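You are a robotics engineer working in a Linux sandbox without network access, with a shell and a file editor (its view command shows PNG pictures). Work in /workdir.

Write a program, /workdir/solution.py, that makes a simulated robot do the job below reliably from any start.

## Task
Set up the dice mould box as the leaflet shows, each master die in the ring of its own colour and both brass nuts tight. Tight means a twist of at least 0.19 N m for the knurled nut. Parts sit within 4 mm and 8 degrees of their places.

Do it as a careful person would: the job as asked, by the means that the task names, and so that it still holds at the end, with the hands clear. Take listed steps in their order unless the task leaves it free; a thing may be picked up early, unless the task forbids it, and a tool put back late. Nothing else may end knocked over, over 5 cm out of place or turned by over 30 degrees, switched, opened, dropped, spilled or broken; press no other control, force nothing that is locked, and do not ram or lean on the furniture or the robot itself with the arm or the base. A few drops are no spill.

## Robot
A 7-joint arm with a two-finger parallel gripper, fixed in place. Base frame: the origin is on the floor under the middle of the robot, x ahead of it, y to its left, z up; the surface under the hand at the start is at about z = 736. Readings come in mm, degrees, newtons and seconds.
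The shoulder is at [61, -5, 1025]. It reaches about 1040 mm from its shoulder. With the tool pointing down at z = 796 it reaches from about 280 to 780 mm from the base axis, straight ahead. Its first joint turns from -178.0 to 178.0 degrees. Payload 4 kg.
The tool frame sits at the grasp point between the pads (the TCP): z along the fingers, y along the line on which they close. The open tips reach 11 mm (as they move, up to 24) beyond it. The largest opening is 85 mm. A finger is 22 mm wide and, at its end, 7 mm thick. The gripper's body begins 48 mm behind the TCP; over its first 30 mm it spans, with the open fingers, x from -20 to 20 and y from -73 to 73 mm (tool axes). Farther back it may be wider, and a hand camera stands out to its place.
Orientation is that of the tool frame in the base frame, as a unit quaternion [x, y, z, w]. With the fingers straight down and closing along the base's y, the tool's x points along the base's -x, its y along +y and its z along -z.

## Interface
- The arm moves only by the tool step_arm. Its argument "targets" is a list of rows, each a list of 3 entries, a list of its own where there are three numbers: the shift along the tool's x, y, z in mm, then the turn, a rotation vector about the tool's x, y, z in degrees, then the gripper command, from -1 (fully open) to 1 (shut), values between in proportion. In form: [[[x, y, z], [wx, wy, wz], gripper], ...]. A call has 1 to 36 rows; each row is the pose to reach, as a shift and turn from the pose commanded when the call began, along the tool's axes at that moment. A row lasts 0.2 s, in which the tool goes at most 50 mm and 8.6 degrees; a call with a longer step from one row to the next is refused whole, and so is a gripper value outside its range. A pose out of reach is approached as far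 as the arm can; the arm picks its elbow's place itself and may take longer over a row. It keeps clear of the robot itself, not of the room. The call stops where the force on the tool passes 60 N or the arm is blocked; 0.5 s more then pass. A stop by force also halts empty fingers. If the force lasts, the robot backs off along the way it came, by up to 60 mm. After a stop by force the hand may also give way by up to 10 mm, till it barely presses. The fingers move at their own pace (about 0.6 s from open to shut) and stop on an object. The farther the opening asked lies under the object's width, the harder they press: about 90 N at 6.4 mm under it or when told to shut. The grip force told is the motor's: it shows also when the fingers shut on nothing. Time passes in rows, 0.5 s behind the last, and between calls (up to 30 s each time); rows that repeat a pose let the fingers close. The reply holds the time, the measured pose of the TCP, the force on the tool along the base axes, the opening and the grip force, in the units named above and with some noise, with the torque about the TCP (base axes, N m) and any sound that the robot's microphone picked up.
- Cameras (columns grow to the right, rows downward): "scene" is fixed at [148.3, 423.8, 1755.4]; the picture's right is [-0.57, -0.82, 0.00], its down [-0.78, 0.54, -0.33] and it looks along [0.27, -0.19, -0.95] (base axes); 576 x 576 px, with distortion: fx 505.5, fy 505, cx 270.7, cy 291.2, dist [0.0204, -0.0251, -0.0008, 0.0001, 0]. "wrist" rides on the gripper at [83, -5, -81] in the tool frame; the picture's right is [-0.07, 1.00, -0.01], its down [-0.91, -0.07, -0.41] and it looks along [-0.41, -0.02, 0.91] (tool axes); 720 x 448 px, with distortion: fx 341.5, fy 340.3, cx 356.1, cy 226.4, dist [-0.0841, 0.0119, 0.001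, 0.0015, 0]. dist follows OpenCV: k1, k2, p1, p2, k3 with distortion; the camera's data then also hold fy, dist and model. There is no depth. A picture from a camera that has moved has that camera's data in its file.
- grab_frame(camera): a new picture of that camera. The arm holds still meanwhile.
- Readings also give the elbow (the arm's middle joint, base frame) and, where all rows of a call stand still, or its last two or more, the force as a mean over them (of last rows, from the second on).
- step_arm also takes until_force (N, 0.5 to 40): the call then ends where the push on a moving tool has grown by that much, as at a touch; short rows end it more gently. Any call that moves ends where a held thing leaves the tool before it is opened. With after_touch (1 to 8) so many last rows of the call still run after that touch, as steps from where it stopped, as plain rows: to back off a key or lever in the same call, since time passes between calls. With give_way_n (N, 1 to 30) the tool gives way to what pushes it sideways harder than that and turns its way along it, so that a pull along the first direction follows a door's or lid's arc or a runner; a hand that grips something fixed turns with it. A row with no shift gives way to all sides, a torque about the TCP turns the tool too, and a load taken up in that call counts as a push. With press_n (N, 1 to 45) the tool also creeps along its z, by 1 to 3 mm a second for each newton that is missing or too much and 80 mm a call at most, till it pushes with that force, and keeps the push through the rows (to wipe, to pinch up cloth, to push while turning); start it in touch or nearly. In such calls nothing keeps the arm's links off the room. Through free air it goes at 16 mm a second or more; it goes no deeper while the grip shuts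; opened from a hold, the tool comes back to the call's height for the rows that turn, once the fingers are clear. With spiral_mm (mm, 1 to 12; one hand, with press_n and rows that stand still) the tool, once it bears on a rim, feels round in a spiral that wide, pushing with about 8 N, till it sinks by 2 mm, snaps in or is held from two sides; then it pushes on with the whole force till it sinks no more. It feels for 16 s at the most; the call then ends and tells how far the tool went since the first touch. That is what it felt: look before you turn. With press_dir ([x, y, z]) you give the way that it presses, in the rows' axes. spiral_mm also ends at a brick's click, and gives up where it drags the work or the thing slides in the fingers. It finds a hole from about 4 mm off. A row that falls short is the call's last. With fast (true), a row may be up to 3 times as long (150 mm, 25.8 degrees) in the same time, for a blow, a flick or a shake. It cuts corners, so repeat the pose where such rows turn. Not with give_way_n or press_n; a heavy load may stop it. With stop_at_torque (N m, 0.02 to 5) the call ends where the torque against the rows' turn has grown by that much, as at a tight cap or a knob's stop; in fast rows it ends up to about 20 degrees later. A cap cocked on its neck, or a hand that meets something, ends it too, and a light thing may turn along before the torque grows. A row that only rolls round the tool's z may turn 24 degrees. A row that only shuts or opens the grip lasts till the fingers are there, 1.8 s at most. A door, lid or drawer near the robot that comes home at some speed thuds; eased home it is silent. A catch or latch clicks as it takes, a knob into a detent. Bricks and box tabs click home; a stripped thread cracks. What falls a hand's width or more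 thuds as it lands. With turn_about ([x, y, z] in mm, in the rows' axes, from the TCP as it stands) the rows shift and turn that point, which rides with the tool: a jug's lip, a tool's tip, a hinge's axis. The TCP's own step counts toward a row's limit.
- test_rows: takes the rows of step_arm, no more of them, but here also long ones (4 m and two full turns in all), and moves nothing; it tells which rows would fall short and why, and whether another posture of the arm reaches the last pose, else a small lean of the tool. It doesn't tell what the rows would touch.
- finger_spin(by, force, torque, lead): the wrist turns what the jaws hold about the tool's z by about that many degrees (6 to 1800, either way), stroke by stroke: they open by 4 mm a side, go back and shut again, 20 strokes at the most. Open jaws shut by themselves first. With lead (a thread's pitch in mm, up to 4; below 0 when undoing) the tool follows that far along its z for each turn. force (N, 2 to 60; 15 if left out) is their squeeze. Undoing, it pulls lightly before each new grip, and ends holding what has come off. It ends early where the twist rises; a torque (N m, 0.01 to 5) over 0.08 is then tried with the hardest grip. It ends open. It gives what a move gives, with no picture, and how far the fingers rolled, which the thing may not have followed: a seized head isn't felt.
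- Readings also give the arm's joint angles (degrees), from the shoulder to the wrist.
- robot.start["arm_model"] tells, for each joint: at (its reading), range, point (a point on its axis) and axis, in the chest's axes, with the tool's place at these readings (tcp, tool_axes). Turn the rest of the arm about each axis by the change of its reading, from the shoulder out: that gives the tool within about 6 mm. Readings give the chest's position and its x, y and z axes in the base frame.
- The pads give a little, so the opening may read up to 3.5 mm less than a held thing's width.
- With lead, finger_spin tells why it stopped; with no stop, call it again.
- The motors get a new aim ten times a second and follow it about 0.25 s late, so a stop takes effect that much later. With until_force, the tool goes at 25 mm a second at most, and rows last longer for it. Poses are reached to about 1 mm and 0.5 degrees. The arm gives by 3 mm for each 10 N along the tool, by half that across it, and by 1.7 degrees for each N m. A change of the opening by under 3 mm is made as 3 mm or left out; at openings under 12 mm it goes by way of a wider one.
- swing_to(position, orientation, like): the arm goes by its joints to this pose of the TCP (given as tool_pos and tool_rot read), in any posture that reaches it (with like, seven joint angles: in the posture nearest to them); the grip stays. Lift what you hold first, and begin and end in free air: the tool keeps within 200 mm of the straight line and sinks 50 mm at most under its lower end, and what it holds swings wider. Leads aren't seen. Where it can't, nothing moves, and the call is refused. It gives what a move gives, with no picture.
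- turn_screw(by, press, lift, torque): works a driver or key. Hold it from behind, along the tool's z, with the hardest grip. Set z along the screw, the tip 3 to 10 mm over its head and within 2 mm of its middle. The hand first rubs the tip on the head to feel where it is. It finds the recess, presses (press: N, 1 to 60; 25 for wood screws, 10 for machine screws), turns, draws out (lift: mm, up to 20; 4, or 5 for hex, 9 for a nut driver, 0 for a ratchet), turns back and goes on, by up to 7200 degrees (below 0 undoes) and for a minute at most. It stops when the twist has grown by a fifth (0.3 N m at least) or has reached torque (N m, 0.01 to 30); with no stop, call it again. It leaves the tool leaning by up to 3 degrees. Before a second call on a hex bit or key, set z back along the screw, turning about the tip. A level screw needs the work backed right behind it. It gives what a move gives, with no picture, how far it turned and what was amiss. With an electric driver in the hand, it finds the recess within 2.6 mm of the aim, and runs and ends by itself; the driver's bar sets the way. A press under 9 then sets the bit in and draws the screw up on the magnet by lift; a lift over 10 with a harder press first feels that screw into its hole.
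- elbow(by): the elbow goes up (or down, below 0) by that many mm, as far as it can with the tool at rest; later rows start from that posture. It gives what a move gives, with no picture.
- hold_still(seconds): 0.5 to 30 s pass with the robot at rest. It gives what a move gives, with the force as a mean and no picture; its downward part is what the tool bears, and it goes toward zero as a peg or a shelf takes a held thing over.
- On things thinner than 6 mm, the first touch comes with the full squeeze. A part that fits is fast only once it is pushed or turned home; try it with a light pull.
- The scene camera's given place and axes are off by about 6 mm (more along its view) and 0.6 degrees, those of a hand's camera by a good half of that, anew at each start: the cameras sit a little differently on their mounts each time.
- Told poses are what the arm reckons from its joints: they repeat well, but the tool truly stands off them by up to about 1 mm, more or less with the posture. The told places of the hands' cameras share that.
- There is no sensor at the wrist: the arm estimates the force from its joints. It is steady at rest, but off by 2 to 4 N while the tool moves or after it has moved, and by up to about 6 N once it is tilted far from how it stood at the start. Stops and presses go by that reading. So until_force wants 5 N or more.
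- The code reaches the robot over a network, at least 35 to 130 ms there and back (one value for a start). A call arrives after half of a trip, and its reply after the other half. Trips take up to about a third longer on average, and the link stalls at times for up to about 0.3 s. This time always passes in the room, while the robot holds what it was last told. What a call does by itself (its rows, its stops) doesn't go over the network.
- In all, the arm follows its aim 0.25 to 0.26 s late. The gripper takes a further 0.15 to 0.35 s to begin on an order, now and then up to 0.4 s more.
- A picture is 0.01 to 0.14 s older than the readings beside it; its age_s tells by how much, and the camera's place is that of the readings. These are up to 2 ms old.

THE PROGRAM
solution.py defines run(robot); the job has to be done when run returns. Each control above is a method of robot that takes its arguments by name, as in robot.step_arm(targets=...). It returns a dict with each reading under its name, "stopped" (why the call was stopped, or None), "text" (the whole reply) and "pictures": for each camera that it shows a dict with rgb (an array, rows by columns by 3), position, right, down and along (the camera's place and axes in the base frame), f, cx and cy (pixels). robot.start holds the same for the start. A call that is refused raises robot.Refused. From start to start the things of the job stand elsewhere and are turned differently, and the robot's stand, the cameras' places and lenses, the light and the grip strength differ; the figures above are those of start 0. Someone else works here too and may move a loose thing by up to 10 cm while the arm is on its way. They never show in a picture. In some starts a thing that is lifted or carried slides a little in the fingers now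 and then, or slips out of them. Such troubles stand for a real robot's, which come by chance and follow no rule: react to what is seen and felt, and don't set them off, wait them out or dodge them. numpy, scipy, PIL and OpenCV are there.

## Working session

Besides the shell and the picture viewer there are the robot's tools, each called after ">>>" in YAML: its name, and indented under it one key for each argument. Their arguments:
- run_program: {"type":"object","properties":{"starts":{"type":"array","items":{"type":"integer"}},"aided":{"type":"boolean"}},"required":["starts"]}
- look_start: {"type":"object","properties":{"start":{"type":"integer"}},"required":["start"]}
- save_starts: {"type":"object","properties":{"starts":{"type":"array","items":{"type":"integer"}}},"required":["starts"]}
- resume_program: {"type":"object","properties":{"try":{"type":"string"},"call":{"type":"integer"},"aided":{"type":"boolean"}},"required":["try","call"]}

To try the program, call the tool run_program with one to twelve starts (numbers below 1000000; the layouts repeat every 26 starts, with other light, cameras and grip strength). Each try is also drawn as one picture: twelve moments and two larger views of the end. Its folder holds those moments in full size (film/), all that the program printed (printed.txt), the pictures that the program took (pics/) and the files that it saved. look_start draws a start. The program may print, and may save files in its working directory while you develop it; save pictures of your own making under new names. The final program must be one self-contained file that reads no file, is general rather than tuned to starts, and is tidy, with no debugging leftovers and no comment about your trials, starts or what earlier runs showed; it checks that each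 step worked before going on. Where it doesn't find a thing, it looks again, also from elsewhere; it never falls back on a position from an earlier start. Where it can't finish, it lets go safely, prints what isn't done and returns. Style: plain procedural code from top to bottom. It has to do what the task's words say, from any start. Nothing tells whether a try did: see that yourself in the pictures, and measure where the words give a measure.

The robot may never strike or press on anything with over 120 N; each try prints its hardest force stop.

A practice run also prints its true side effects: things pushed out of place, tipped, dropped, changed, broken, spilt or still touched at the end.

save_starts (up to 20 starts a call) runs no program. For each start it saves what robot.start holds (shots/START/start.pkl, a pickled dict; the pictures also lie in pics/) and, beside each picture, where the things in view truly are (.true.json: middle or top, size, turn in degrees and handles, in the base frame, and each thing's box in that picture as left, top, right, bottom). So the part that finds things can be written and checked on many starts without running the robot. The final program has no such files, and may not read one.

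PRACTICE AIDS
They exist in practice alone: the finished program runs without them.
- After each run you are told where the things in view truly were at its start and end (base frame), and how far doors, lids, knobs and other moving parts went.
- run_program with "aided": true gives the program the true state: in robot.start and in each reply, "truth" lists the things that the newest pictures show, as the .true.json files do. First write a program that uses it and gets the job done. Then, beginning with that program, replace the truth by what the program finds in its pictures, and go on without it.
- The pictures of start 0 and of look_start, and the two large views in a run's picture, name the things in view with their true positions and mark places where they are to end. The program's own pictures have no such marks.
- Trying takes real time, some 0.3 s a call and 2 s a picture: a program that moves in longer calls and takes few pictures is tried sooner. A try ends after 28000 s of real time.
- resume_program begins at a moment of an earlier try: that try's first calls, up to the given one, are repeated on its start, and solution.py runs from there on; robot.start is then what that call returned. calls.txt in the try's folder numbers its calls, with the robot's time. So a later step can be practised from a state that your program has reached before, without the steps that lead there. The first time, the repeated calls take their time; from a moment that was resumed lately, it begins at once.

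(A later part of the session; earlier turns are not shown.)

```bash
cd /workdir; cat src/d_find.py
```

```text
# ---------------------------------------------------------------- finding things

def look_round(robot, shift):
    """Pictures of the whole work area, along a near and a far arc."""
    views = []
    for side, reach, pitch in ((-36, 440, -8), (0, 440, -8), (36, 440, -8), (42, 720, 14), (14, 720, 14), (-14, 720, 14), (-42, 720, 14)):
        heading = bearing(kit["middle"]) + side + shift
        target = np.r_[(arm["shoulder"] + along(heading) * (reach + shift))[:2], kit["table"]]
        travel(robot, *viewpoint(target, 1.25 * arm["focal"], heading, pitch))
        views.append(snapshot(robot))
    return views


def look_at(robot, point, distance, side=0):
    """A picture of this point from as straight above as the arm allows."""
    for pitch in (0, 10, -10, 20, -20, 30, -30, 40):
        tool = viewpoint(point, distance * arm["focal"] / 350, bearing(point) + side, pitch)
        if posture(*tool) is not None:
            travel(robot, *tool)
            return snapshot(robot)
    raise Setback("it is out of the camera's reach")


def learn_light(views):
    """Balance the colours on the whitest things in view and note the mat's colour."""
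    colours = np.concatenate([view["rgb"][::3, ::3].reshape(-1, 3) for view in views])
    white = np.median(colours[colours.min(axis=1) >= np.quantile(colours.min(axis=1), 0.98)], axis=0)
    for values in [arm["balance"], colours] + [view["rgb"] for view in views]:
        values *= white.mean() / white
    hue, saturation, value = cv2.cvtColor(colours[None], cv2.COLOR_RGB2HSV)[0].T
    mat = (hue > 95) & (hue < 205) & (saturation > 0.12)
    kit.update(mat_hue=np.median(hue[mat]), mat_value=np.median(value[mat]), mat_rgb=np.median(colours[mat], axis=0),
               mat_tint=max(np.median(1 - colours[mat, 2] / colours[mat, 1]), 0.1))


def spot_parts(view, colours, ground, grain):
    """The round parts of these colours that stand out from the ground in a picture; lines under grain pixels are ignored."""
    eye, scale = camera_pose(view)[0], kit["scale"]
    clear = cv2.erode(view["open"], np.ones((5, 5), np.uint8), borderValue=0)
    parts = []
    for colour in colours:
        mask = (part_colour(view, colour) * view["open"] > 0.5).astype(np.uint8)
        mask = cv2.morphologyEx(mask, cv2.MORPH_OPEN, np.ones((grain, grain), np.uint8))
        mask = cv2.morphologyEx(mask, cv2.MORPH_CLOSE, np.ones((2 * grain - 1, 2 * grain - 1), np.uint8))
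        for contour in cv2.findContours(mask, cv2.RETR_EXTERNAL, cv2.CHAIN_APPROX_NONE)[0]:
            if len(contour) < 10 or not clear[contour[:, 0, 1], contour[:, 0, 0]].all():
                continue
            blob = cv2.fillConvexPoly(np.zeros_like(mask), cv2.convexHull(contour), 1)
            points = unproject(view, np.argwhere(blob)[:, ::-1], kit["table"] + HEIGHTS[colour] * scale * 0.45)
            middle = points.mean(axis=0)
            sight = (middle - eye) / np.linalg.norm(middle - eye)
            _, width, length = 4 * np.sqrt(abs(np.linalg.eigvalsh(np.cov(np.cross(points, sight).T)))) / scale
            kind = LOOKALIKES[int(width > 24.5)] if colour in LOOKALIKES else colour
            usual = WIDTHS[shape_of(kind)]
            border = cv2.dilate(blob, np.ones((13, 13), np.uint8)) > cv2.dilate(blob, np.ones((5, 5), np.uint8))
            apart = ground[border].mean()
            if 0.65 * usual < width < 1.35 * usual and length < usual + HEIGHTS[kind] and apart > 0.55 and \
                    200 < np.linalg.norm((middle - arm["shoulder"])[:2]) < 1000:
                parts.append(dict(kind=kind, pose=pose_from(np.r_[middle[:2], kit["table"]], np.eye(3)), examined=False,
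                                  fitness=apart - abs(width / usual - 1) - sight[2]))
    return parts


def middle_of(part):
    points = body(part["kind"], part["pose"])
    return (points.min(axis=0) + points.max(axis=0)) / 2


def distinct(parts, known):
    """The best sightings among these parts that are apart from each other and from the known ones."""
    kept = []
    for part in sorted(parts, key=lambda part: -part["fitness"]):
        if all(np.linalg.norm((part["pose"][:3] - middle_of(other))[:2]) > 18 for other in known + kept if other["kind"] != "frame"):
            kept.append(part)
    return kept


def note_parts(views):
    """Add the round parts that these pictures show on the mat and that are not known yet."""
    kit["loose"] += distinct([part for view in views for part in spot_parts(view, DICE + ("cone",), mat_colour(view), 3)], kit["loose"])


def spot_flat(view, kind):
    """The largest patch of a wall's or the frame's colour in a picture, as a list of at most one part."""
    mask = (flat_colour(view, kind) * cv2.erode(view["open"], np.ones((5, 5), np.uint8)) > 0.5).astype(np.uint8)
    _, labels, stats, _ = cv2.connectedComponentsWithStats(mask)
    areas = np.r_[40, stats[1:, cv2.CC_STAT_AREA]]
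    if areas.argmax() == 0:
        return []
    middle = unproject(view, np.argwhere(labels == areas.argmax())[:, ::-1], kit["table"] + 30).mean(axis=0)
    return [dict(kind=kind, pose=pose_from(middle, LEVEL), examined=False, fitness=areas.max())]


def strays(views, kind):
    """If a part is missing, the things that look like it, also on or beside the plate, the rack, the frame or other parts."""
    loose, fitted = ([part for part in kit[state] if part["kind"] in lookalikes(kind)] for state in ("loose", "fitted"))
    if len(loose + fitted) >= sum(COUNTS[shape_of(other)] for other in lookalikes(kind)):
        return []
    things = [placed(pose, box_corners((*-half, (kit["table"] - pose[2]) / pose[6]), (*half, 0))) for pose, half, _ in slabs()]
    things += [body(part["kind"], part["pose"]) for part in kit["loose"]]
    parts = []
    for view in (without_like(view, kind) for view in views):
        ground = np.maximum(mat_colour(view), 1 - 0.7 * masked(view, things)["open"])
        parts += spot_parts(view, [kind], ground, 6) if is_round(kind) else spot_flat(view, kind)
    return distinct(parts, loose)[:4]


def note_mat(views):
    """Note the places that are well inside the mat and within easy reach, how far they are from its edge, and those that are off it."""
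    grid, mat = top_view(views, mat_colour, np.r_[kit["middle"][:2], kit["table"]], 700, 10)
    mat = cv2.morphologyEx((mat > 0).astype(np.uint8), cv2.MORPH_CLOSE, np.ones((7, 7), np.uint8))
    inside = grid[cv2.erode(mat, np.ones((13, 13), np.uint8)) > 0]
    outline = cv2.convexHull(inside[:, :2].astype(np.float32))
    reach = np.linalg.norm((inside - arm["shoulder"])[:, :2], axis=1)
    kit.update(mat=inside[(reach > 400) & (reach < 670)], off_mat=grid[mat == 0])
    kit["margins"] = np.array([60 + cv2.pointPolygonTest(outline, (x, y), True) for x, y, _ in kit["mat"].tolist()])


def calibrate(views, rough):
    """Fit the plate and the camera's mount to pictures from several sides; None if they disagree."""
    marks = np.c_[SOCKETS, np.zeros(len(SOCKETS))]
    seen = [project(view, placed(search([view], ring_colour, ring_pattern, 85, rough[:3], 20, 1, rough[5] + np.arange(-2, 3),
                                        rough[6] + np.arange(-0.06, 0.07, 0.015))[0], marks)) for view in views]

    def misses(values):
        arm["mount_error"] = np.r_[values[5:], 0, 0, 0]
        points = placed(np.r_[values[:3], 0, 0, values[3:5]], marks)
        return np.concatenate([(project(view, points) - pixels).ravel() for view, pixels in zip(views, seen)] + [values[5:] / 3])

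    values = least_squares(misses, np.r_[rough[[0, 1, 2, 5, 6]], 0, 0, 0], loss="soft_l1").x
    right, down, sight = arm["camera_axes"].T
    pads = [dict(view, position=arm["camera"], right=right, down=down, along=sight, open=np.ones_like(view["open"]),
                 anchor=np.r_[np.zeros(6), 1]) for view in views]
    pose, share = fit(views + pads, lambda view: -view["rgb"][..., 1] if "anchor" in view else greyness(view),
                      lambda view, pose: pad_edges() if "anchor" in view else plate_edges(view, pose),
                      np.r_[values[:3], 0, 0, values[3:5]], [5, 5, 5, 0.1, 0.1, 2, 0.03], (6, 4, 2.5, 2), True)
    return pose if share > 0.7 else None


def find_plate(robot, views):
    """Locate the plate, and on it the camera's mount, the kit's scale and the table's height."""
    rough, _ = search(views, plate_colour, plate_pattern, 170, kit["middle"] + UP * PLATE_THICKNESS, 550, 3,
                      range(0, 180, 4), (0.94, 1.0))
    close = [look_at(robot, rough[:3], 290)]
    scales = np.arange(0.85, 1.12, 0.025)
    rough, _ = search(close, plate_colour, plate_pattern, 170, rough[:3], 120, 2.5, rough[5] + np.arange(-30, 31, 2), scales)
    rough, _ = search(close, ring_colour, ring_pattern, 85, rough[:3], 7, 1, rough[5] + np.r_[-3:4, 177:184], scales)
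    for side, pitch, distance in ((-140, -10, 190), (-80, -4, 210), (-30, -28, 200), (60, 6, 230), (130, -24, 210)):
        tool = viewpoint(rough[:3], distance * arm["focal"] / 330, bearing(rough) + side, pitch)
        if posture(*tool) is not None:
            travel(robot, raised(*tool, kit["table"] + CLEAR_HEIGHT - 20), tool[1])
            close.append(snapshot(robot))
    pose = calibrate(close, rough) if len(close) > 2 else None
    if pose is None:
        arm["mount_error"] = np.zeros(6)
        raise Setback("the plate was not found")
    kit.update(plate=pose, scale=pose[6], table=pose[2] - PLATE_THICKNESS * pose[6], rings=ring_colours(close, pose))
    kit["middle"][2] = kit["table"]
    arm["mount_doubt"] = 1.0


def ring_colours(views, pose):
    """The colour of the ring round each socket."""
    rings = np.array([placed(pose, circle_edges(socket, 13.4)[:, :3]) for socket in SOCKETS])
    colours = np.median(np.hstack([sample(view["rgb"], project(view, rings)) for view in views]), axis=1)
    hues = cv2.cvtColor(colours[None], cv2.COLOR_RGB2HSV)[0, :, :1]
    _, order = linear_sum_assignment(wrap(hues - [np.mean(HUES[colour][:2]) for colour in DICE]) ** 2)
    return [DICE[index] for index in order]


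def find_walls(robot, views):
    """Locate the rack by the tops of the walls in its slots."""
    scale = kit["scale"]
    rough, _ = search(views, rack_colour, rack_pattern, 170, kit["middle"] + UP * RACK_THICKNESS * scale, 550, 3, range(0, 180, 4), [scale])
    view = look_at(robot, rough[:3], 330)
    tops, _ = search([view], wall_colour, wall_top_pattern, 130, placed(rough, UP * (WALL_HEIGHT - SLOT_DEPTH)), 50, 1.5,
                     rough[5] + np.add.outer(range(0, 360, 90), np.arange(-9, 10, 1.5)).ravel(), [scale])
    tops, _ = search([view], wall_colour, wall_top_pattern, 130, tops[:3], 15, 0.7, tops[5] + np.arange(-1.5, 1.6, 0.3), [scale])
    tops, share = fit([view], coolness, wall_top_edges, tops, [3, 3, 0.3, 0, 0, 2, 0], (9, 6, 4, 2))
    say('# rack', tops, share)
    if share > 0.5:
        kit["rack"] = np.r_[placed(tops, UP * (SLOT_DEPTH - WALL_HEIGHT)), tops[3:]]
        kit["loose"] += [dict(kind=kind, pose=np.r_[placed(tops, [0, slot, -WALL_HEIGHT / 2]), tops[3:]], fitness=1, examined=True)
                         for kind, slot in SLOTS]


def find_frame(robot, views):
    scale = kit["scale"]
    pose, _ = search(views, frame_colour, frame_pattern, 170, kit["middle"] + UP * FRAME_THICKNESS * scale, 550, 3, range(0, 180, 4), [scale])
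    view = look_at(robot, pose[:3], 330)
    pose, _ = search([view], frame_colour, frame_pattern, 160, pose[:3], 130, 3, range(0, 180, 3), [scale])
    pose, _ = search([view], frame_colour, frame_pattern, 160, pose[:3], 8, 1, pose[5] + np.arange(-3, 4), [scale])
    pose, share = fit([view], warmth, frame_edges, pose, [3, 3, 0.3, 0, 0, 2, 0], (6, 3, 2))
    say('# frame', pose, share)
    if share > 0.5:
        kit["loose"].append(dict(kind="frame", pose=pose, fitness=1, examined=True))


def survey(robot):
    """Look over the whole table, from another side each time, for whatever is not known yet; returns the pictures."""
    views = look_round(robot, (0, 13, -13, 26, -26)[kit["surveys"] % 5])
    kit["surveys"] += 1
    if "plate" not in kit:
        learn_light(views)
        find_plate(robot, views)
        note_mat(views)
        note_parts(views)
        for part in kit["loose"]:
            part["examined"] = part["kind"] not in LOOKALIKES
    else:
        note_parts(views)
    if "rack" not in kit:
        find_walls(robot, views)
    if all(part["kind"] != "frame" for part in kit["loose"] + kit["fitted"]):
        find_frame(robot, views)
    return views


def without_parts(view, parts):
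    """The view without these parts and what the hand holds."""
    things = [(part["kind"], pose_of(part)) for part in parts]
    things += [(arm["held"]["part"]["kind"], held_pose())] if arm["held"] else []
    return masked(view, [placed(pose, piece) for kind, pose in things for piece in pieces(kind)])


def without_like(view, kind):
    """The view without the known parts that could be taken for one of this kind."""
    if kind in WALLS:
        return without_parts(view, [part for part in kit["loose"] + kit["fitted"] if part["kind"] in WALLS])
    return without_parts(view, [part for part in kit["fitted"] if part["kind"] in lookalikes(kind)])


def track_plate(view, guess):
    """Correct the plate's pose by a picture; False if it is not about where it was expected."""
    pose, share = fit([without_parts(view, kit["fitted"])], greyness, plate_edges, guess, [3, 3, 0.3, 0, 0, 1, 0], (7, 4, 2))
    say('# plate', (pose - guess)[[0, 1, 2, 5]], round(share, 2))
    if share > 0.5:
        kit["plate"][[0, 1, 5]] = pose[[0, 1, 5]]
    return share > 0.5


def find_plate_again(robot):
    """Find the plate after it has been moved, by the frame if that covers it."""
    covered = any(part["kind"] == "frame" for part in kit["fitted"])
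    colour, pattern, height = (frame_colour, frame_pattern, FRAME_HEIGHT) if covered else (plate_colour, plate_pattern, 0)
    pose = on_plate([0, 0, height, 0])
    for side in (0, 60, -60):
        view = look_at(robot, pose[:3], 400, side)
        views = [without_parts(view, [])]
        pose, _ = search(views, colour, pattern, 160, pose[:3], 200, 2.5, kit["plate"][5] + np.arange(-87, 88, 3), [kit["scale"]])
        pose, _ = search(views, colour, pattern, 160, pose[:3], 8, 1, pose[5] + np.arange(-3, 4), [kit["scale"]])
        if track_plate(view, np.r_[pose[:2], kit["plate"][2:5], pose[5:]]):
            return
    raise Setback("the plate was not found again")


def slabs():
    """The flat things on the table, as the pose of the top face, its half sizes and those of its window."""
    found = [(kit["plate"], PLATE, (0, 0))] + ([(kit["rack"], RACK, (0, 0))] if "rack" in kit else [])
    found += [(part["pose"], FRAME, WINDOW) for part in kit["loose"] if part["kind"] == "frame"]
    return found + [(on_plate(part["place"]), FRAME, WINDOW) for part in kit["fitted"] if part["kind"] == "frame"]


def floor_at(point):
    """The height of the flat surface under a point."""
    heights = [kit["table"]]
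    for pose, outer, inner in slabs():
        x, y, _ = (point[:3] - pose[:3]) @ axes_of(pose) / pose[6]
        heights += [pose[2]] if within(x, y, outer) > within(x, y, inner) else []
    return max(heights)


def bore_seen(view, pose):
    """Whether a nut in this pose shows its dark bore: 1 if so, -1 if not, 0 if it is seen from the side."""
    sight = camera_pose(view)[0] - pose[:3]
    facing = sight @ axes_of(pose)[:, 2] / np.linalg.norm(sight)
    rings = [placed(pose, circle_edges((0, 0), radius, HEIGHTS["nut"] * (facing > 0))[:, :3]) for radius in (1.5, 6)]
    bore, face = sample(hsv(view)[2], project(view, np.array(rings))).mean(axis=1)
    return abs(facing) * (1 - 2 * ramp(bore / (face + 1), 0.6, 0.9))


def match_silhouette(views, kind, poses, radius):
    """Of these poses, each slid by up to radius, the one whose silhouette agrees best, and that agreement."""
    cell, rim = 0.7, 70
    centre = body(kind, poses[0]).mean(axis=0)
    plans = [top_view([view], lambda view: part_colour(view, kind), centre, (int(radius / cell) + rim) * cell, cell) for view in views]
    best = (None, -1.0)
    for pose in poses:
        scores = 0
        for view, (grid, picture) in zip(views, plans):
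            eye = camera_pose(view)[0]
            inside = np.zeros((2 * rim + 1, 2 * rim + 1), np.float32)
            for piece, weight in zip(pieces(kind), (1.0, 0.4)):
                rays = placed(pose, piece) - eye
                shadow = eye + rays * (centre[2] - eye[2]) / rays[:, 2:] - centre
                cv2.fillConvexPoly(inside, cv2.convexHull((shadow[:, :2] / cell + rim).round().astype(np.int32)), weight)
            template = np.where(inside > 0, inside, -cv2.dilate(inside, np.ones((11, 11), np.uint8)))
            scores = scores + cv2.matchTemplate(picture, template / abs(template).sum() / len(views), cv2.TM_CCORR)
        _, score, _, (column, row) = cv2.minMaxLoc(scores)
        pose = np.r_[pose[:3] + grid[row + rim, column + rim] - centre, pose[3:]]
        score += 0.1 * np.mean([bore_seen(view, pose) for view in views]) if kind == "nut" else 0
        if score > best[1]:
            best = pose, score
    return best


def contrast(view, kind, pose, on_mat):
    """A picture in which this part is light and the mat or the plate dark, whether they are lit or shaded."""
    red, green, blue = cv2.split(view["rgb"])
    if kind == "cone":
        return 0.7 * red - green if on_mat and not upright(pose) else -green
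    if kind == "nut" and upright(pose):
        return red - 0.7 * blue
    backdrop = kit["mat_rgb"] if on_mat else np.ones(3)
    tints = (view["rgb"] + 3) / (view["rgb"] + 3).sum(axis=2, keepdims=True)
    inner = placed(pose, pieces(kind)[0] * [0.6, 0.6, 1])
    weights = np.median(sample(tints, project(view, inner)[None])[0], axis=0) - backdrop / backdrop.sum()
    return tints @ (100 * weights / (weights @ weights + 1e-4)).astype(np.float32)


def locate(views, kind, guess, radius):
    """The exact pose of a round part that lies within radius of a guess, and how well the pictures bear it out."""
    rough, agreement = match_silhouette(views, kind, [guess], radius)
    on_mat = floor_at(rough) == kit["table"]
    leeway = 8 if abs(axes_of(rough)[2, 2]) < 0.95 else 0
    pose, share = max((fit(views, lambda view: contrast(view, kind, rough, on_mat), lambda view, pose: round_edges(view, pose, kind),
                           first, [2, 2, 0.3 + leeway / 8, 0, leeway, leeway, 0], (6, 3, 2))
                       for first in (rough, guess) if np.linalg.norm(first - rough) < 8), key=lambda result: result[1])
    if radius > 2: say('# locate', kind, pose[:6], 'moved', (pose - guess)[:2], 'fit', (pose - rough)[:2], 'agree %.2f share %.2f' % (agreement, share))  #DBG
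    return pose, agreement + 0.3 * share


def resting_poses(kind, middle):
    """The poses in which a round part may have come to rest about this point, in groups of like ones."""
    floors = {floor_at(middle + offset) for offset in block((-20, -20, 0), (20, 20, 0), (10, 10, 1))}
    pitches = RESTING_PITCHES[shape_of(kind)] + (() if floors == {kit["table"]} else (30, 70, 110, 135, 160))
    if kit["plate"][2] in floors:
        floors.add(kit["plate"][2] - SEAT_DEPTHS["die"] * kit["scale"])
    groups = {}
    for floor, pitch in product(floors, pitches):
        for yaw in range(0, 360, 15) if pitch % 180 else [0]:
            attitude = [0, pitch, yaw, kit["scale"]]
            points = body(kind, np.r_[0, 0, 0, attitude])
            low, high = points.min(axis=0), points.max(axis=0)
            groups.setdefault((floor, pitch, yaw // 90), []).append(np.r_[(middle - (low + high) / 2)[:2], floor - low[2], attitude])
    return groups.values()


def settled(kind, pose):
    """The pose set squarely on the surface beneath it, if it is nearly so."""
    axes = axes_of(pose)
    nearest = abs(axes[2]).argmax()
    slant = np.degrees(np.cross(axes[:, nearest] * np.sign(axes[2, nearest]), UP))
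    square = pose_from(pose[:3], turn(slant) @ axes)
    gap = body(kind, square)[:, 2].min() - floor_at(pose)
    square[2] -= gap
    return square if np.linalg.norm(slant) < 2 and abs(gap) < 3.5 else pose


def match_face(views, pattern, middle, heights, slopes, cell):
    """The pose near middle, at one of these heights above the table and of these slopes, at which a pattern agrees best."""
    def best(centre, radius, slopes, yaws):
        return max((search(views, lambda view: view["share"], pattern, 145, np.r_[centre[:2], kit["table"] + height * kit["scale"]],
                           radius, cell, yaws, [kit["scale"]], slope) for height in heights for slope in slopes), key=lambda match: match[1])
    pose, _ = best(middle, 90, [LEVEL], np.arange(0, 180, 1.5 * cell))
    return best(pose, 30, slopes, pose[5] + cell * np.arange(-4, 5))


def match_flat(views, kind, middle):
    """The pose of a wall or of the frame near middle, however it stands, lies or leans; None if it is not there."""
    slopes = [LEVEL] + [turn(along(side) * angle) for angle in (14, 30, 50) for side in range(0, 360, 45 if angle < 20 else 30)]
    views = [dict(view, share=flat_colour(view, kind)) for view in views]
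    if kind == "frame":
        rough, agreement = match_face(views, frame_pattern, middle, range(8, 96, 12), slopes, 4)
        pose, share = fit(views, warmth, frame_edges, rough, [8, 8, 8, 8, 8, 4, 0], (16, 12, 8, 5, 3, 2))
    else:
        matches = []
        for attitude, lifts, leans, cell in ((LEVEL, range(0, 25, 4), [LEVEL], 2), (turn([0, 90, 0]), range(0, 25, 6), [LEVEL], 2),
                                             (turn([90, 0, 0]), range(0, 73, 12), slopes, 4)):
            half = abs(attitude @ WALLS[kind])
            face, agreement = match_face(views, face_pattern(half[:2]), middle, 2 * half[2] + np.array(lifts), leans, cell)
            matches.append((pose_from(placed(face, -UP * half[2]), axes_of(face) @ attitude), agreement))
        say('# faces', np.array([match[1] for match in matches]))
        rough, agreement = max(matches, key=lambda match: match[1])
        leeway = 0 if abs(axes_of(rough)[2, 1]) < 0.1 else 8
        pose, share = fit(views, coolness, lambda view, pose: wall_edges(kind, rough), rough, [8, 8, 8, leeway, 8, 4, 0], (12, 8, 5, 3, 2))
    say('# flat', kind, pose[:6], 'agree %.2f share %.2f' % (agreement, share))
    return settled(kind, pose) if agreement > 0.35 and share > 0.4 and agreement + share > 0.95 else None


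def forget(part):
    kit["loose"] = [other for other in kit["loose"] if other is not part]


def match_round(views, kinds, middle):
    """Which of these kinds of round part lies near middle, and its pose, or None for that. Unlikely poses need more proof."""
    matches = [(kind, *match_silhouette(views, kind, poses, 22)) for kind in kinds for poses in resting_poses(kind, middle)]
    best = (kinds[0], None, CREDIBLE)
    for kind, rough, _ in sorted(matches, key=lambda match: -match[2])[:10]:
        pose, merit = locate(views, kind, rough, 2)
        merit -= 0.03 * (rough[4] not in RESTING_PITCHES[shape_of(kind)]) + 0.06 * (kind == "cone" and rough[4] > 120)
        if merit > best[2]:
            best = kind, pose, merit
    say('# examine', *best)
    return best[:2]


def examine(robot, part):
    """Find out from several sides what a part is and how it stands or lies; forget it if it is not there."""
    forget(part)
    kind, middle = part["kind"], middle_of(part)
    set_jaws(robot, 85)
    views = []
    for side, pitch in ((-130, -25), (0, 0), (130, -25), (50, 25), (-50, 25), (25, 35), (-25, 35), (0, 15), (0, -25), (-110, 20), (110, 20)):
        position, axes = viewpoint(middle, 260 if is_round(kind) else 330, bearing(middle) + side, pitch)
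        position = raised(position, axes, clear_level() - 10)
        if len(views) < 3 and posture(position, axes) is not None:
            travel(robot, position, axes)
            views.append(without_like(snapshot(robot), kind))
    if views:
        kind, pose = match_round(views, lookalikes(kind), middle) if is_round(kind) else (kind, match_flat(views, kind, middle))
        if pose is not None:
            part.update(kind=kind, pose=pose, examined=True)
            kit["loose"].append(part)
```

```bash
cd /workdir; cat src/e_plan.py
```

```text
# ---------------------------------------------------------------- choosing a grip

def obstacles(but=None):
    """Points on everything that stands on the table, but one part."""
    clouds = [placed(kit["plate"], block((*-PLATE, 0), (*PLATE, 0)))]
    clouds += [placed(kit["plate"], block((x - 2.5, -2.5, 0), (x + 2.5, 2.5, STUD_HEIGHT), (5, 5, 5))) for x, _ in STUDS]
    clouds += [placed(kit["rack"], block((*-RACK, 0), (*RACK, 0)))] if "rack" in kit else []
    clouds += [body(part["kind"], pose_of(part)) for part in kit["loose"] + kit["fitted"] if part is not but]
    return np.vstack(clouds)


def gap_between(boxes, points):
    return np.linalg.norm(np.maximum(np.maximum(boxes[:, 0] - points[:, None], points[:, None] - boxes[:, 1]), 0), axis=2).min(initial=np.inf)


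def awkwardness(position, axes, opening, points):
    """How near the open hand comes to the table or these points, and how far its wrist is turned; infinite if it won't do."""
    if posture(position, axes) is None:
        return np.inf
    boxes = hand_boxes(opening)
    bottoms = position[2] + (boxes * axes[2]).min(axis=1).sum(axis=1)
    near = points[points[:, 2] > bottoms.min() - 0.5] - position
    gap = min(gap_between(boxes, near[np.linalg.norm(near, axis=1) < 220] @ axes), bottoms[4:].min() - kit["table"])
    return np.inf if gap < 1 else max(8 - gap, 0) ** 2 / 2 + abs(wrap(heading_of(axes) - bearing(position))) / 60


def can_leave(position, axes):
    """Whether the hand can draw back from this pose and then go straight up."""
    return all(posture(position - 55 * axes[:, 2] + UP * rise, axes, 4) is not None for rise in (0, 65, 130))


def pad_place(line, axes, width, limits):
    """The place between the finger tips at which the pads cover most of a line, and that cover (0 to 1).

    Each limit is a direction and the least height along it that the pads have to keep.
    """
    offsets = block((-12, 0, -12), (12, 0, 12), (1, 1, 0.5))
    tips = line.mean(axis=0) + offsets @ axes.T
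    local = (np.linspace(*line, 15) - line.mean(axis=0)) @ axes - offsets[:, None]
    cover = np.clip(np.minimum(11 - abs(local[..., 0]), -local[..., 2]), 0, 3).mean(axis=1) / 3 - 0.003 * abs(offsets[:, 0])
    for normal, least in limits:
        cover[tips @ normal - abs(normal @ axes) @ [11, width / 2 + 8, 0] < least] = 0
    return tips[cover.argmax()], cover.max()


def way(closing, upward, line, width, cost=0.0, righting=1.0, slack=11.0):
    """A way to take a part: the jaws close in one direction on a line in it, and then tilt till another direction points up."""
    ahead = np.cross(UP, closing) / np.linalg.norm(closing[:2])
    axes = np.c_[ahead, closing, np.cross(ahead, closing)]
    return dict(axes=axes, lean=righting * azimuth(-(upward @ axes)[::-2]), line=line, width=width * kit["scale"], cost=cost, slack=slack)


def crosswise(part, righting=1.0):
    """The ways to take a round part by its sides and to right it."""
    shape, pose = shape_of(part["kind"]), part["pose"]
    axis, line = axes_of(pose)[:, 2], placed(pose, HANDLES[shape][0])
    if abs(axis[2]) > 0.95:
        return [way(along(heading - 90), UP if axis[2] > 0 else -along(heading), line, WIDTHS[shape], 0, righting)
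                for heading in bearing(pose) + np.arange(-150, 151, 15)]
    return [way(along(heading - 90), axis, line + shift * along(heading), WIDTHS[shape], abs(shift) / 2, righting)
            for heading in azimuth(axis) + np.array([0, 180]) for shift in (0, -3, 3, -6, 6)]


def lengthwise(part):
    """The ways to take a round part that lies on its side by its two ends."""
    axis, height = axes_of(part["pose"])[:, 2], HEIGHTS[part["kind"]]
    return [way(along(heading - 90), UP, placed(part["pose"], [0 * UP, height * UP]) + shift * along(heading), height, abs(shift) / 2)
            for heading in azimuth(axis) + np.array([90, -90]) for shift in (0, -3, 3, -6, 6) if abs(axis[2]) < 0.4]


def by_faces(part):
    """The ways to take a wall by its faces, or the frame by a lug, and to right it."""
    kind, pose = part["kind"], part["pose"]
    _, across, upward = axes_of(pose).T
    flips, slack = ((1,), 11) if kind == "frame" or upright(pose) else ((1, -1), 32)
    return [way(side * across, flip * upward, placed(pose, np.multiply(handle, [1, 1, flip])), WIDTHS[kind], abs(handle[0][0]) / 10, 1, slack)
            for side, flip, handle in product((1, -1), flips, HANDLES[kind]) if abs(across[2]) < 0.8]


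def by_edges(part, axis):
    """The ways to take a wall by its long edges and to turn one of its axes upward."""
    pose, (length, thickness, height) = part["pose"], WALLS[part["kind"]]
    axes = axes_of(pose).T
    return [way(side * axes[2], flip * axes[axis], placed(pose, [(x, -thickness, 0), (x, thickness, 0)]), 2 * height, abs(x) / 6)
            for side, flip, x in product((1, -1), (1, -1), np.linspace(-1, 1, 7) * (length - 12)) if abs(axes[2, 2]) < 0.25]


def grips(part, ways, tilts, pad_height, points):
    """The grips on a part that keep the hand clear of it and of these points, best first."""
    pose, cloud = part["pose"], body(part["kind"], part["pose"])
    floor = max(cloud[:, 2].min(), floor_at(middle_of(part))) + (1.6 if is_round(part["kind"]) else 0.4)
    found = []
    for choice, tilt in product(ways, tilts):
        last_tilt, width = tilt - choice["lean"], choice["width"]
        if not -40 < last_tilt < 72:
            continue
        axes = choice["axes"] @ turn([0, tilt, 0])
        upward = axes @ hand(0, last_tilt)[2]
        underside = (cloud @ upward).min()
        tips, cover = pad_place(choice["line"], axes, width, [(UP, floor), (upward, underside + pad_height)])
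        position = tips - tip_reach(width) * axes[:, 2]
        cost = choice["cost"] + abs(tilt) / 8 + 1 / max(cover, 1e-3)
        if cost > 60 or gap_between(hand_boxes(width)[6:], (cloud - position) @ axes) < 4:
            continue
        extra, opening = min((max(awkwardness(position - back * axes[:, 2], axes, width + slack, points) for back in (0, 50)) + penalty,
                              width + slack) for slack, penalty in ((choice["slack"], 0), (0.55 * choice["slack"], 12)))
        if cost + extra < 60:
            found.append(dict(cost=cost + extra, position=position, axes=axes, width=width, opening=opening, last_tilt=last_tilt,
                              hold=axes.T @ axes_of(pose), rise=pose[:3] @ upward - underside))
    return sorted(found, key=lambda grip: grip["cost"])


def plan(part, ways, tilts, pad_height, goals):
    """The best way to take a part and to bring it to one of the goals; None if there is none.

    A goal is the point that the part is to rest on and the heading of the hand there.
    """
    points = obstacles(part)
    best = dict(cost=np.inf)
    for grip in grips(part, ways, tilts, pad_height, points)[:24]:
        origin = (part["pose"][:3] - grip["position"]) @ grip["axes"]
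        for point, heading in goals if grip["cost"] + 2 < best["cost"] else []:
            axes = hand(heading, grip["last_tilt"])
            position = point + UP * grip["rise"] - axes @ origin
            cost = grip["cost"] + awkwardness(position, axes, grip["width"] + 7, points)
            if cost < best["cost"] - 0.01 and (grip["last_tilt"] < 40 or can_leave(position, axes)):
                best = dict(grip, cost=cost, point=point, heading=heading)
    say('# plan', part["kind"], *[np.round(v, 1) for k, v in best.items() if k in ('cost', 'opening', 'last_tilt', 'point', 'heading')], ht(best['axes']) if 'axes' in best else '')
    return best if "point" in best else None


def free_spots(part):
    """Clear patches of the mat near a part and away from the table's edge."""
    size = np.linalg.norm(body(part["kind"], part["pose"]) - middle_of(part), axis=1).max()
    room = cKDTree(np.vstack([obstacles(part), kit["off_mat"]])[:, :2]).query(kit["mat"][:, :2])[0]
    merit = np.minimum(room, max(size + 70, 130)) + 0.7 * np.minimum(kit["margins"], 190 + size / 2)
    merit -= 0.08 * (np.linalg.norm(kit["mat"] - part["pose"][:3], axis=1) + abs(np.linalg.norm((kit["mat"] - arm["shoulder"])[:, :2], axis=1) - 500))
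    spots = []
    for _ in range(4):
        spots.append(kit["mat"][merit.argmax()])
        merit[np.linalg.norm(kit["mat"] - spots[-1], axis=1) < 50] = -np.inf
    return spots


def free_slots(part, half_length, sides):
    """Goals on the floors of the rack's empty slots and of the plate's empty grooves that are long enough."""
    slots = [(kind, np.r_[placed(kit["rack"], [0, slot, -SLOT_DEPTH]), kit["rack"][3:]]) for kind, slot in SLOTS if "rack" in kit]
    slots += [(kind, on_plate([x, y, -SEAT_DEPTHS[kind], yaw])) for kind, x, y, yaw in GROOVES]
    taken = np.array([pose_of(other) for other in kit["loose"] + kit["fitted"] if other["kind"] in WALLS and other is not part]).reshape(-1, 7)
    return [(pose[:3], pose[5] + side) for kind, pose in slots for side in sides
            if WALLS[kind][0] >= half_length and (np.linalg.norm((taken - pose)[:, :2], axis=1) > 20).all()]


def moves_for(part):
    """The moves that bring a part nearer to standing upright, as penalty, ways to take it and goals.

    A part that lies may first have to be laid across the arm. A wall that lies flat is then stood on end, if possible
    in a slot, to be taken by its faces.
    """
    kind, spots = part["kind"], free_spots(part)
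    ahead, across, aside = ([(spot, bearing(spot) + side) for spot in spots for side in sides]
                            for sides in ((0, -30, 30), (-90, 90), (-65, 65, -95, 95, -120, 120, -150, 150)))
    if is_round(kind):
        moves = [(0, crosswise(part), ahead + aside), (6, crosswise(part, 0.88), ahead + aside), (14, crosswise(part, 0), across),
                 (20, lengthwise(part), ahead[::3])]
    else:
        moves = [(12, by_faces(part), aside)]
    if kind in WALLS:
        moves += [(0, by_faces(part), free_slots(part, WALLS[kind][0], (0, 180))), (60, by_edges(part, 1), across)]
        if part["pose"][2] < kit["table"] + 4:
            moves += [(20, by_edges(part, 0), free_slots(part, 0, (-90, 90))), (45, by_edges(part, 0), ahead + aside)]
    return moves[:1] if upright(part["pose"]) else sorted(moves, key=lambda move: move[0])


def plan_rearranging(part):
    """The best of a part's moves, or None."""
    pad_height = PAD_HEIGHTS["frame"] * kit["scale"] if part["kind"] == "frame" else 2.0 * is_round(part["kind"])
    best, least = None, np.inf
    for penalty, ways, goals in moves_for(part):
        grip = penalty + 3 < least and plan(part, ways, range(-35, 71, 5), pad_height, goals)
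        if grip and grip["cost"] + penalty < least:
            best, least = grip, grip["cost"] + penalty
    return best


def drag_start(part, shift):
    """Where the shut finger tips start to shift a part: on top of a round one, behind any other; None if they would pass over it."""
    cloud, middle, direction = body(part["kind"], part["pose"]), middle_of(part), along(azimuth(shift))
    if is_round(part["kind"]):
        core = cloud[np.argsort(np.linalg.norm((cloud - middle)[:, :2], axis=1))[:len(cloud) // 2]]
        return np.r_[core[:, :2].mean(axis=0), core[:, 2].max()]
    track = cloud[abs(np.cross(cloud - middle, direction)[:, 2]) < 14]
    depths = (track - middle) @ direction
    start, rim = middle + direction * (depths.min() - 16), track[depths < depths.min() + 2, 2].max()
    floor = max(floor_at(start + shift * share + 14 * along(side)) for share in (0, 0.5, 1) for side in range(0, 360, 60))
    return np.r_[start[:2], max(rim - 10, floor + 1.5)] if rim > floor + 3 else None


def plan_dragging(part):
    """The tool pose from which the shut fingers can take a part farthest into the open, and that shift."""
    cloud, middle, points = body(part["kind"], part["pose"]), middle_of(part), obstacles(part)
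    others = cKDTree(np.vstack([points[points[:, 2] > cloud[:, 2].min() + 1, :2], arm["shoulder"][:2]]))
    hands = [hand(bearing(middle) + side) for side in range(-90, 90, 30)] + [hand(bearing(middle), tilt) for tilt in (20, 40)]
    best, least = None, np.inf
    for shift in (DRAG * (1 if is_round(part["kind"]) else 2) * along(part["pose"][5] + side) for side in range(0, 360, 15)):
        room = np.array([others.query((cloud + shift * share)[:, :2])[0] for share in (0.3, 0.6, 1)])
        crowding = 200 * np.exp(-room / 6).mean() ** 0.5 + np.linalg.norm(kit["mat"] - middle - shift, axis=1).min() / 10
        tips = drag_start(part, shift)
        for axes in hands if crowding < least and tips is not None else []:
            position = tips - axes @ [-11 * (axes[2, 0] > 0.1), 0, tip_reach(0)]
            cost = crowding + 40 * axes[2, 0] + max(awkwardness(position + shift * share, axes, 0, points) for share in (0, 1))
            if cost < least:
                best, least = (position, axes, shift), cost
    if not best:
        raise Setback("there is no room for the fingers")
    return best
```

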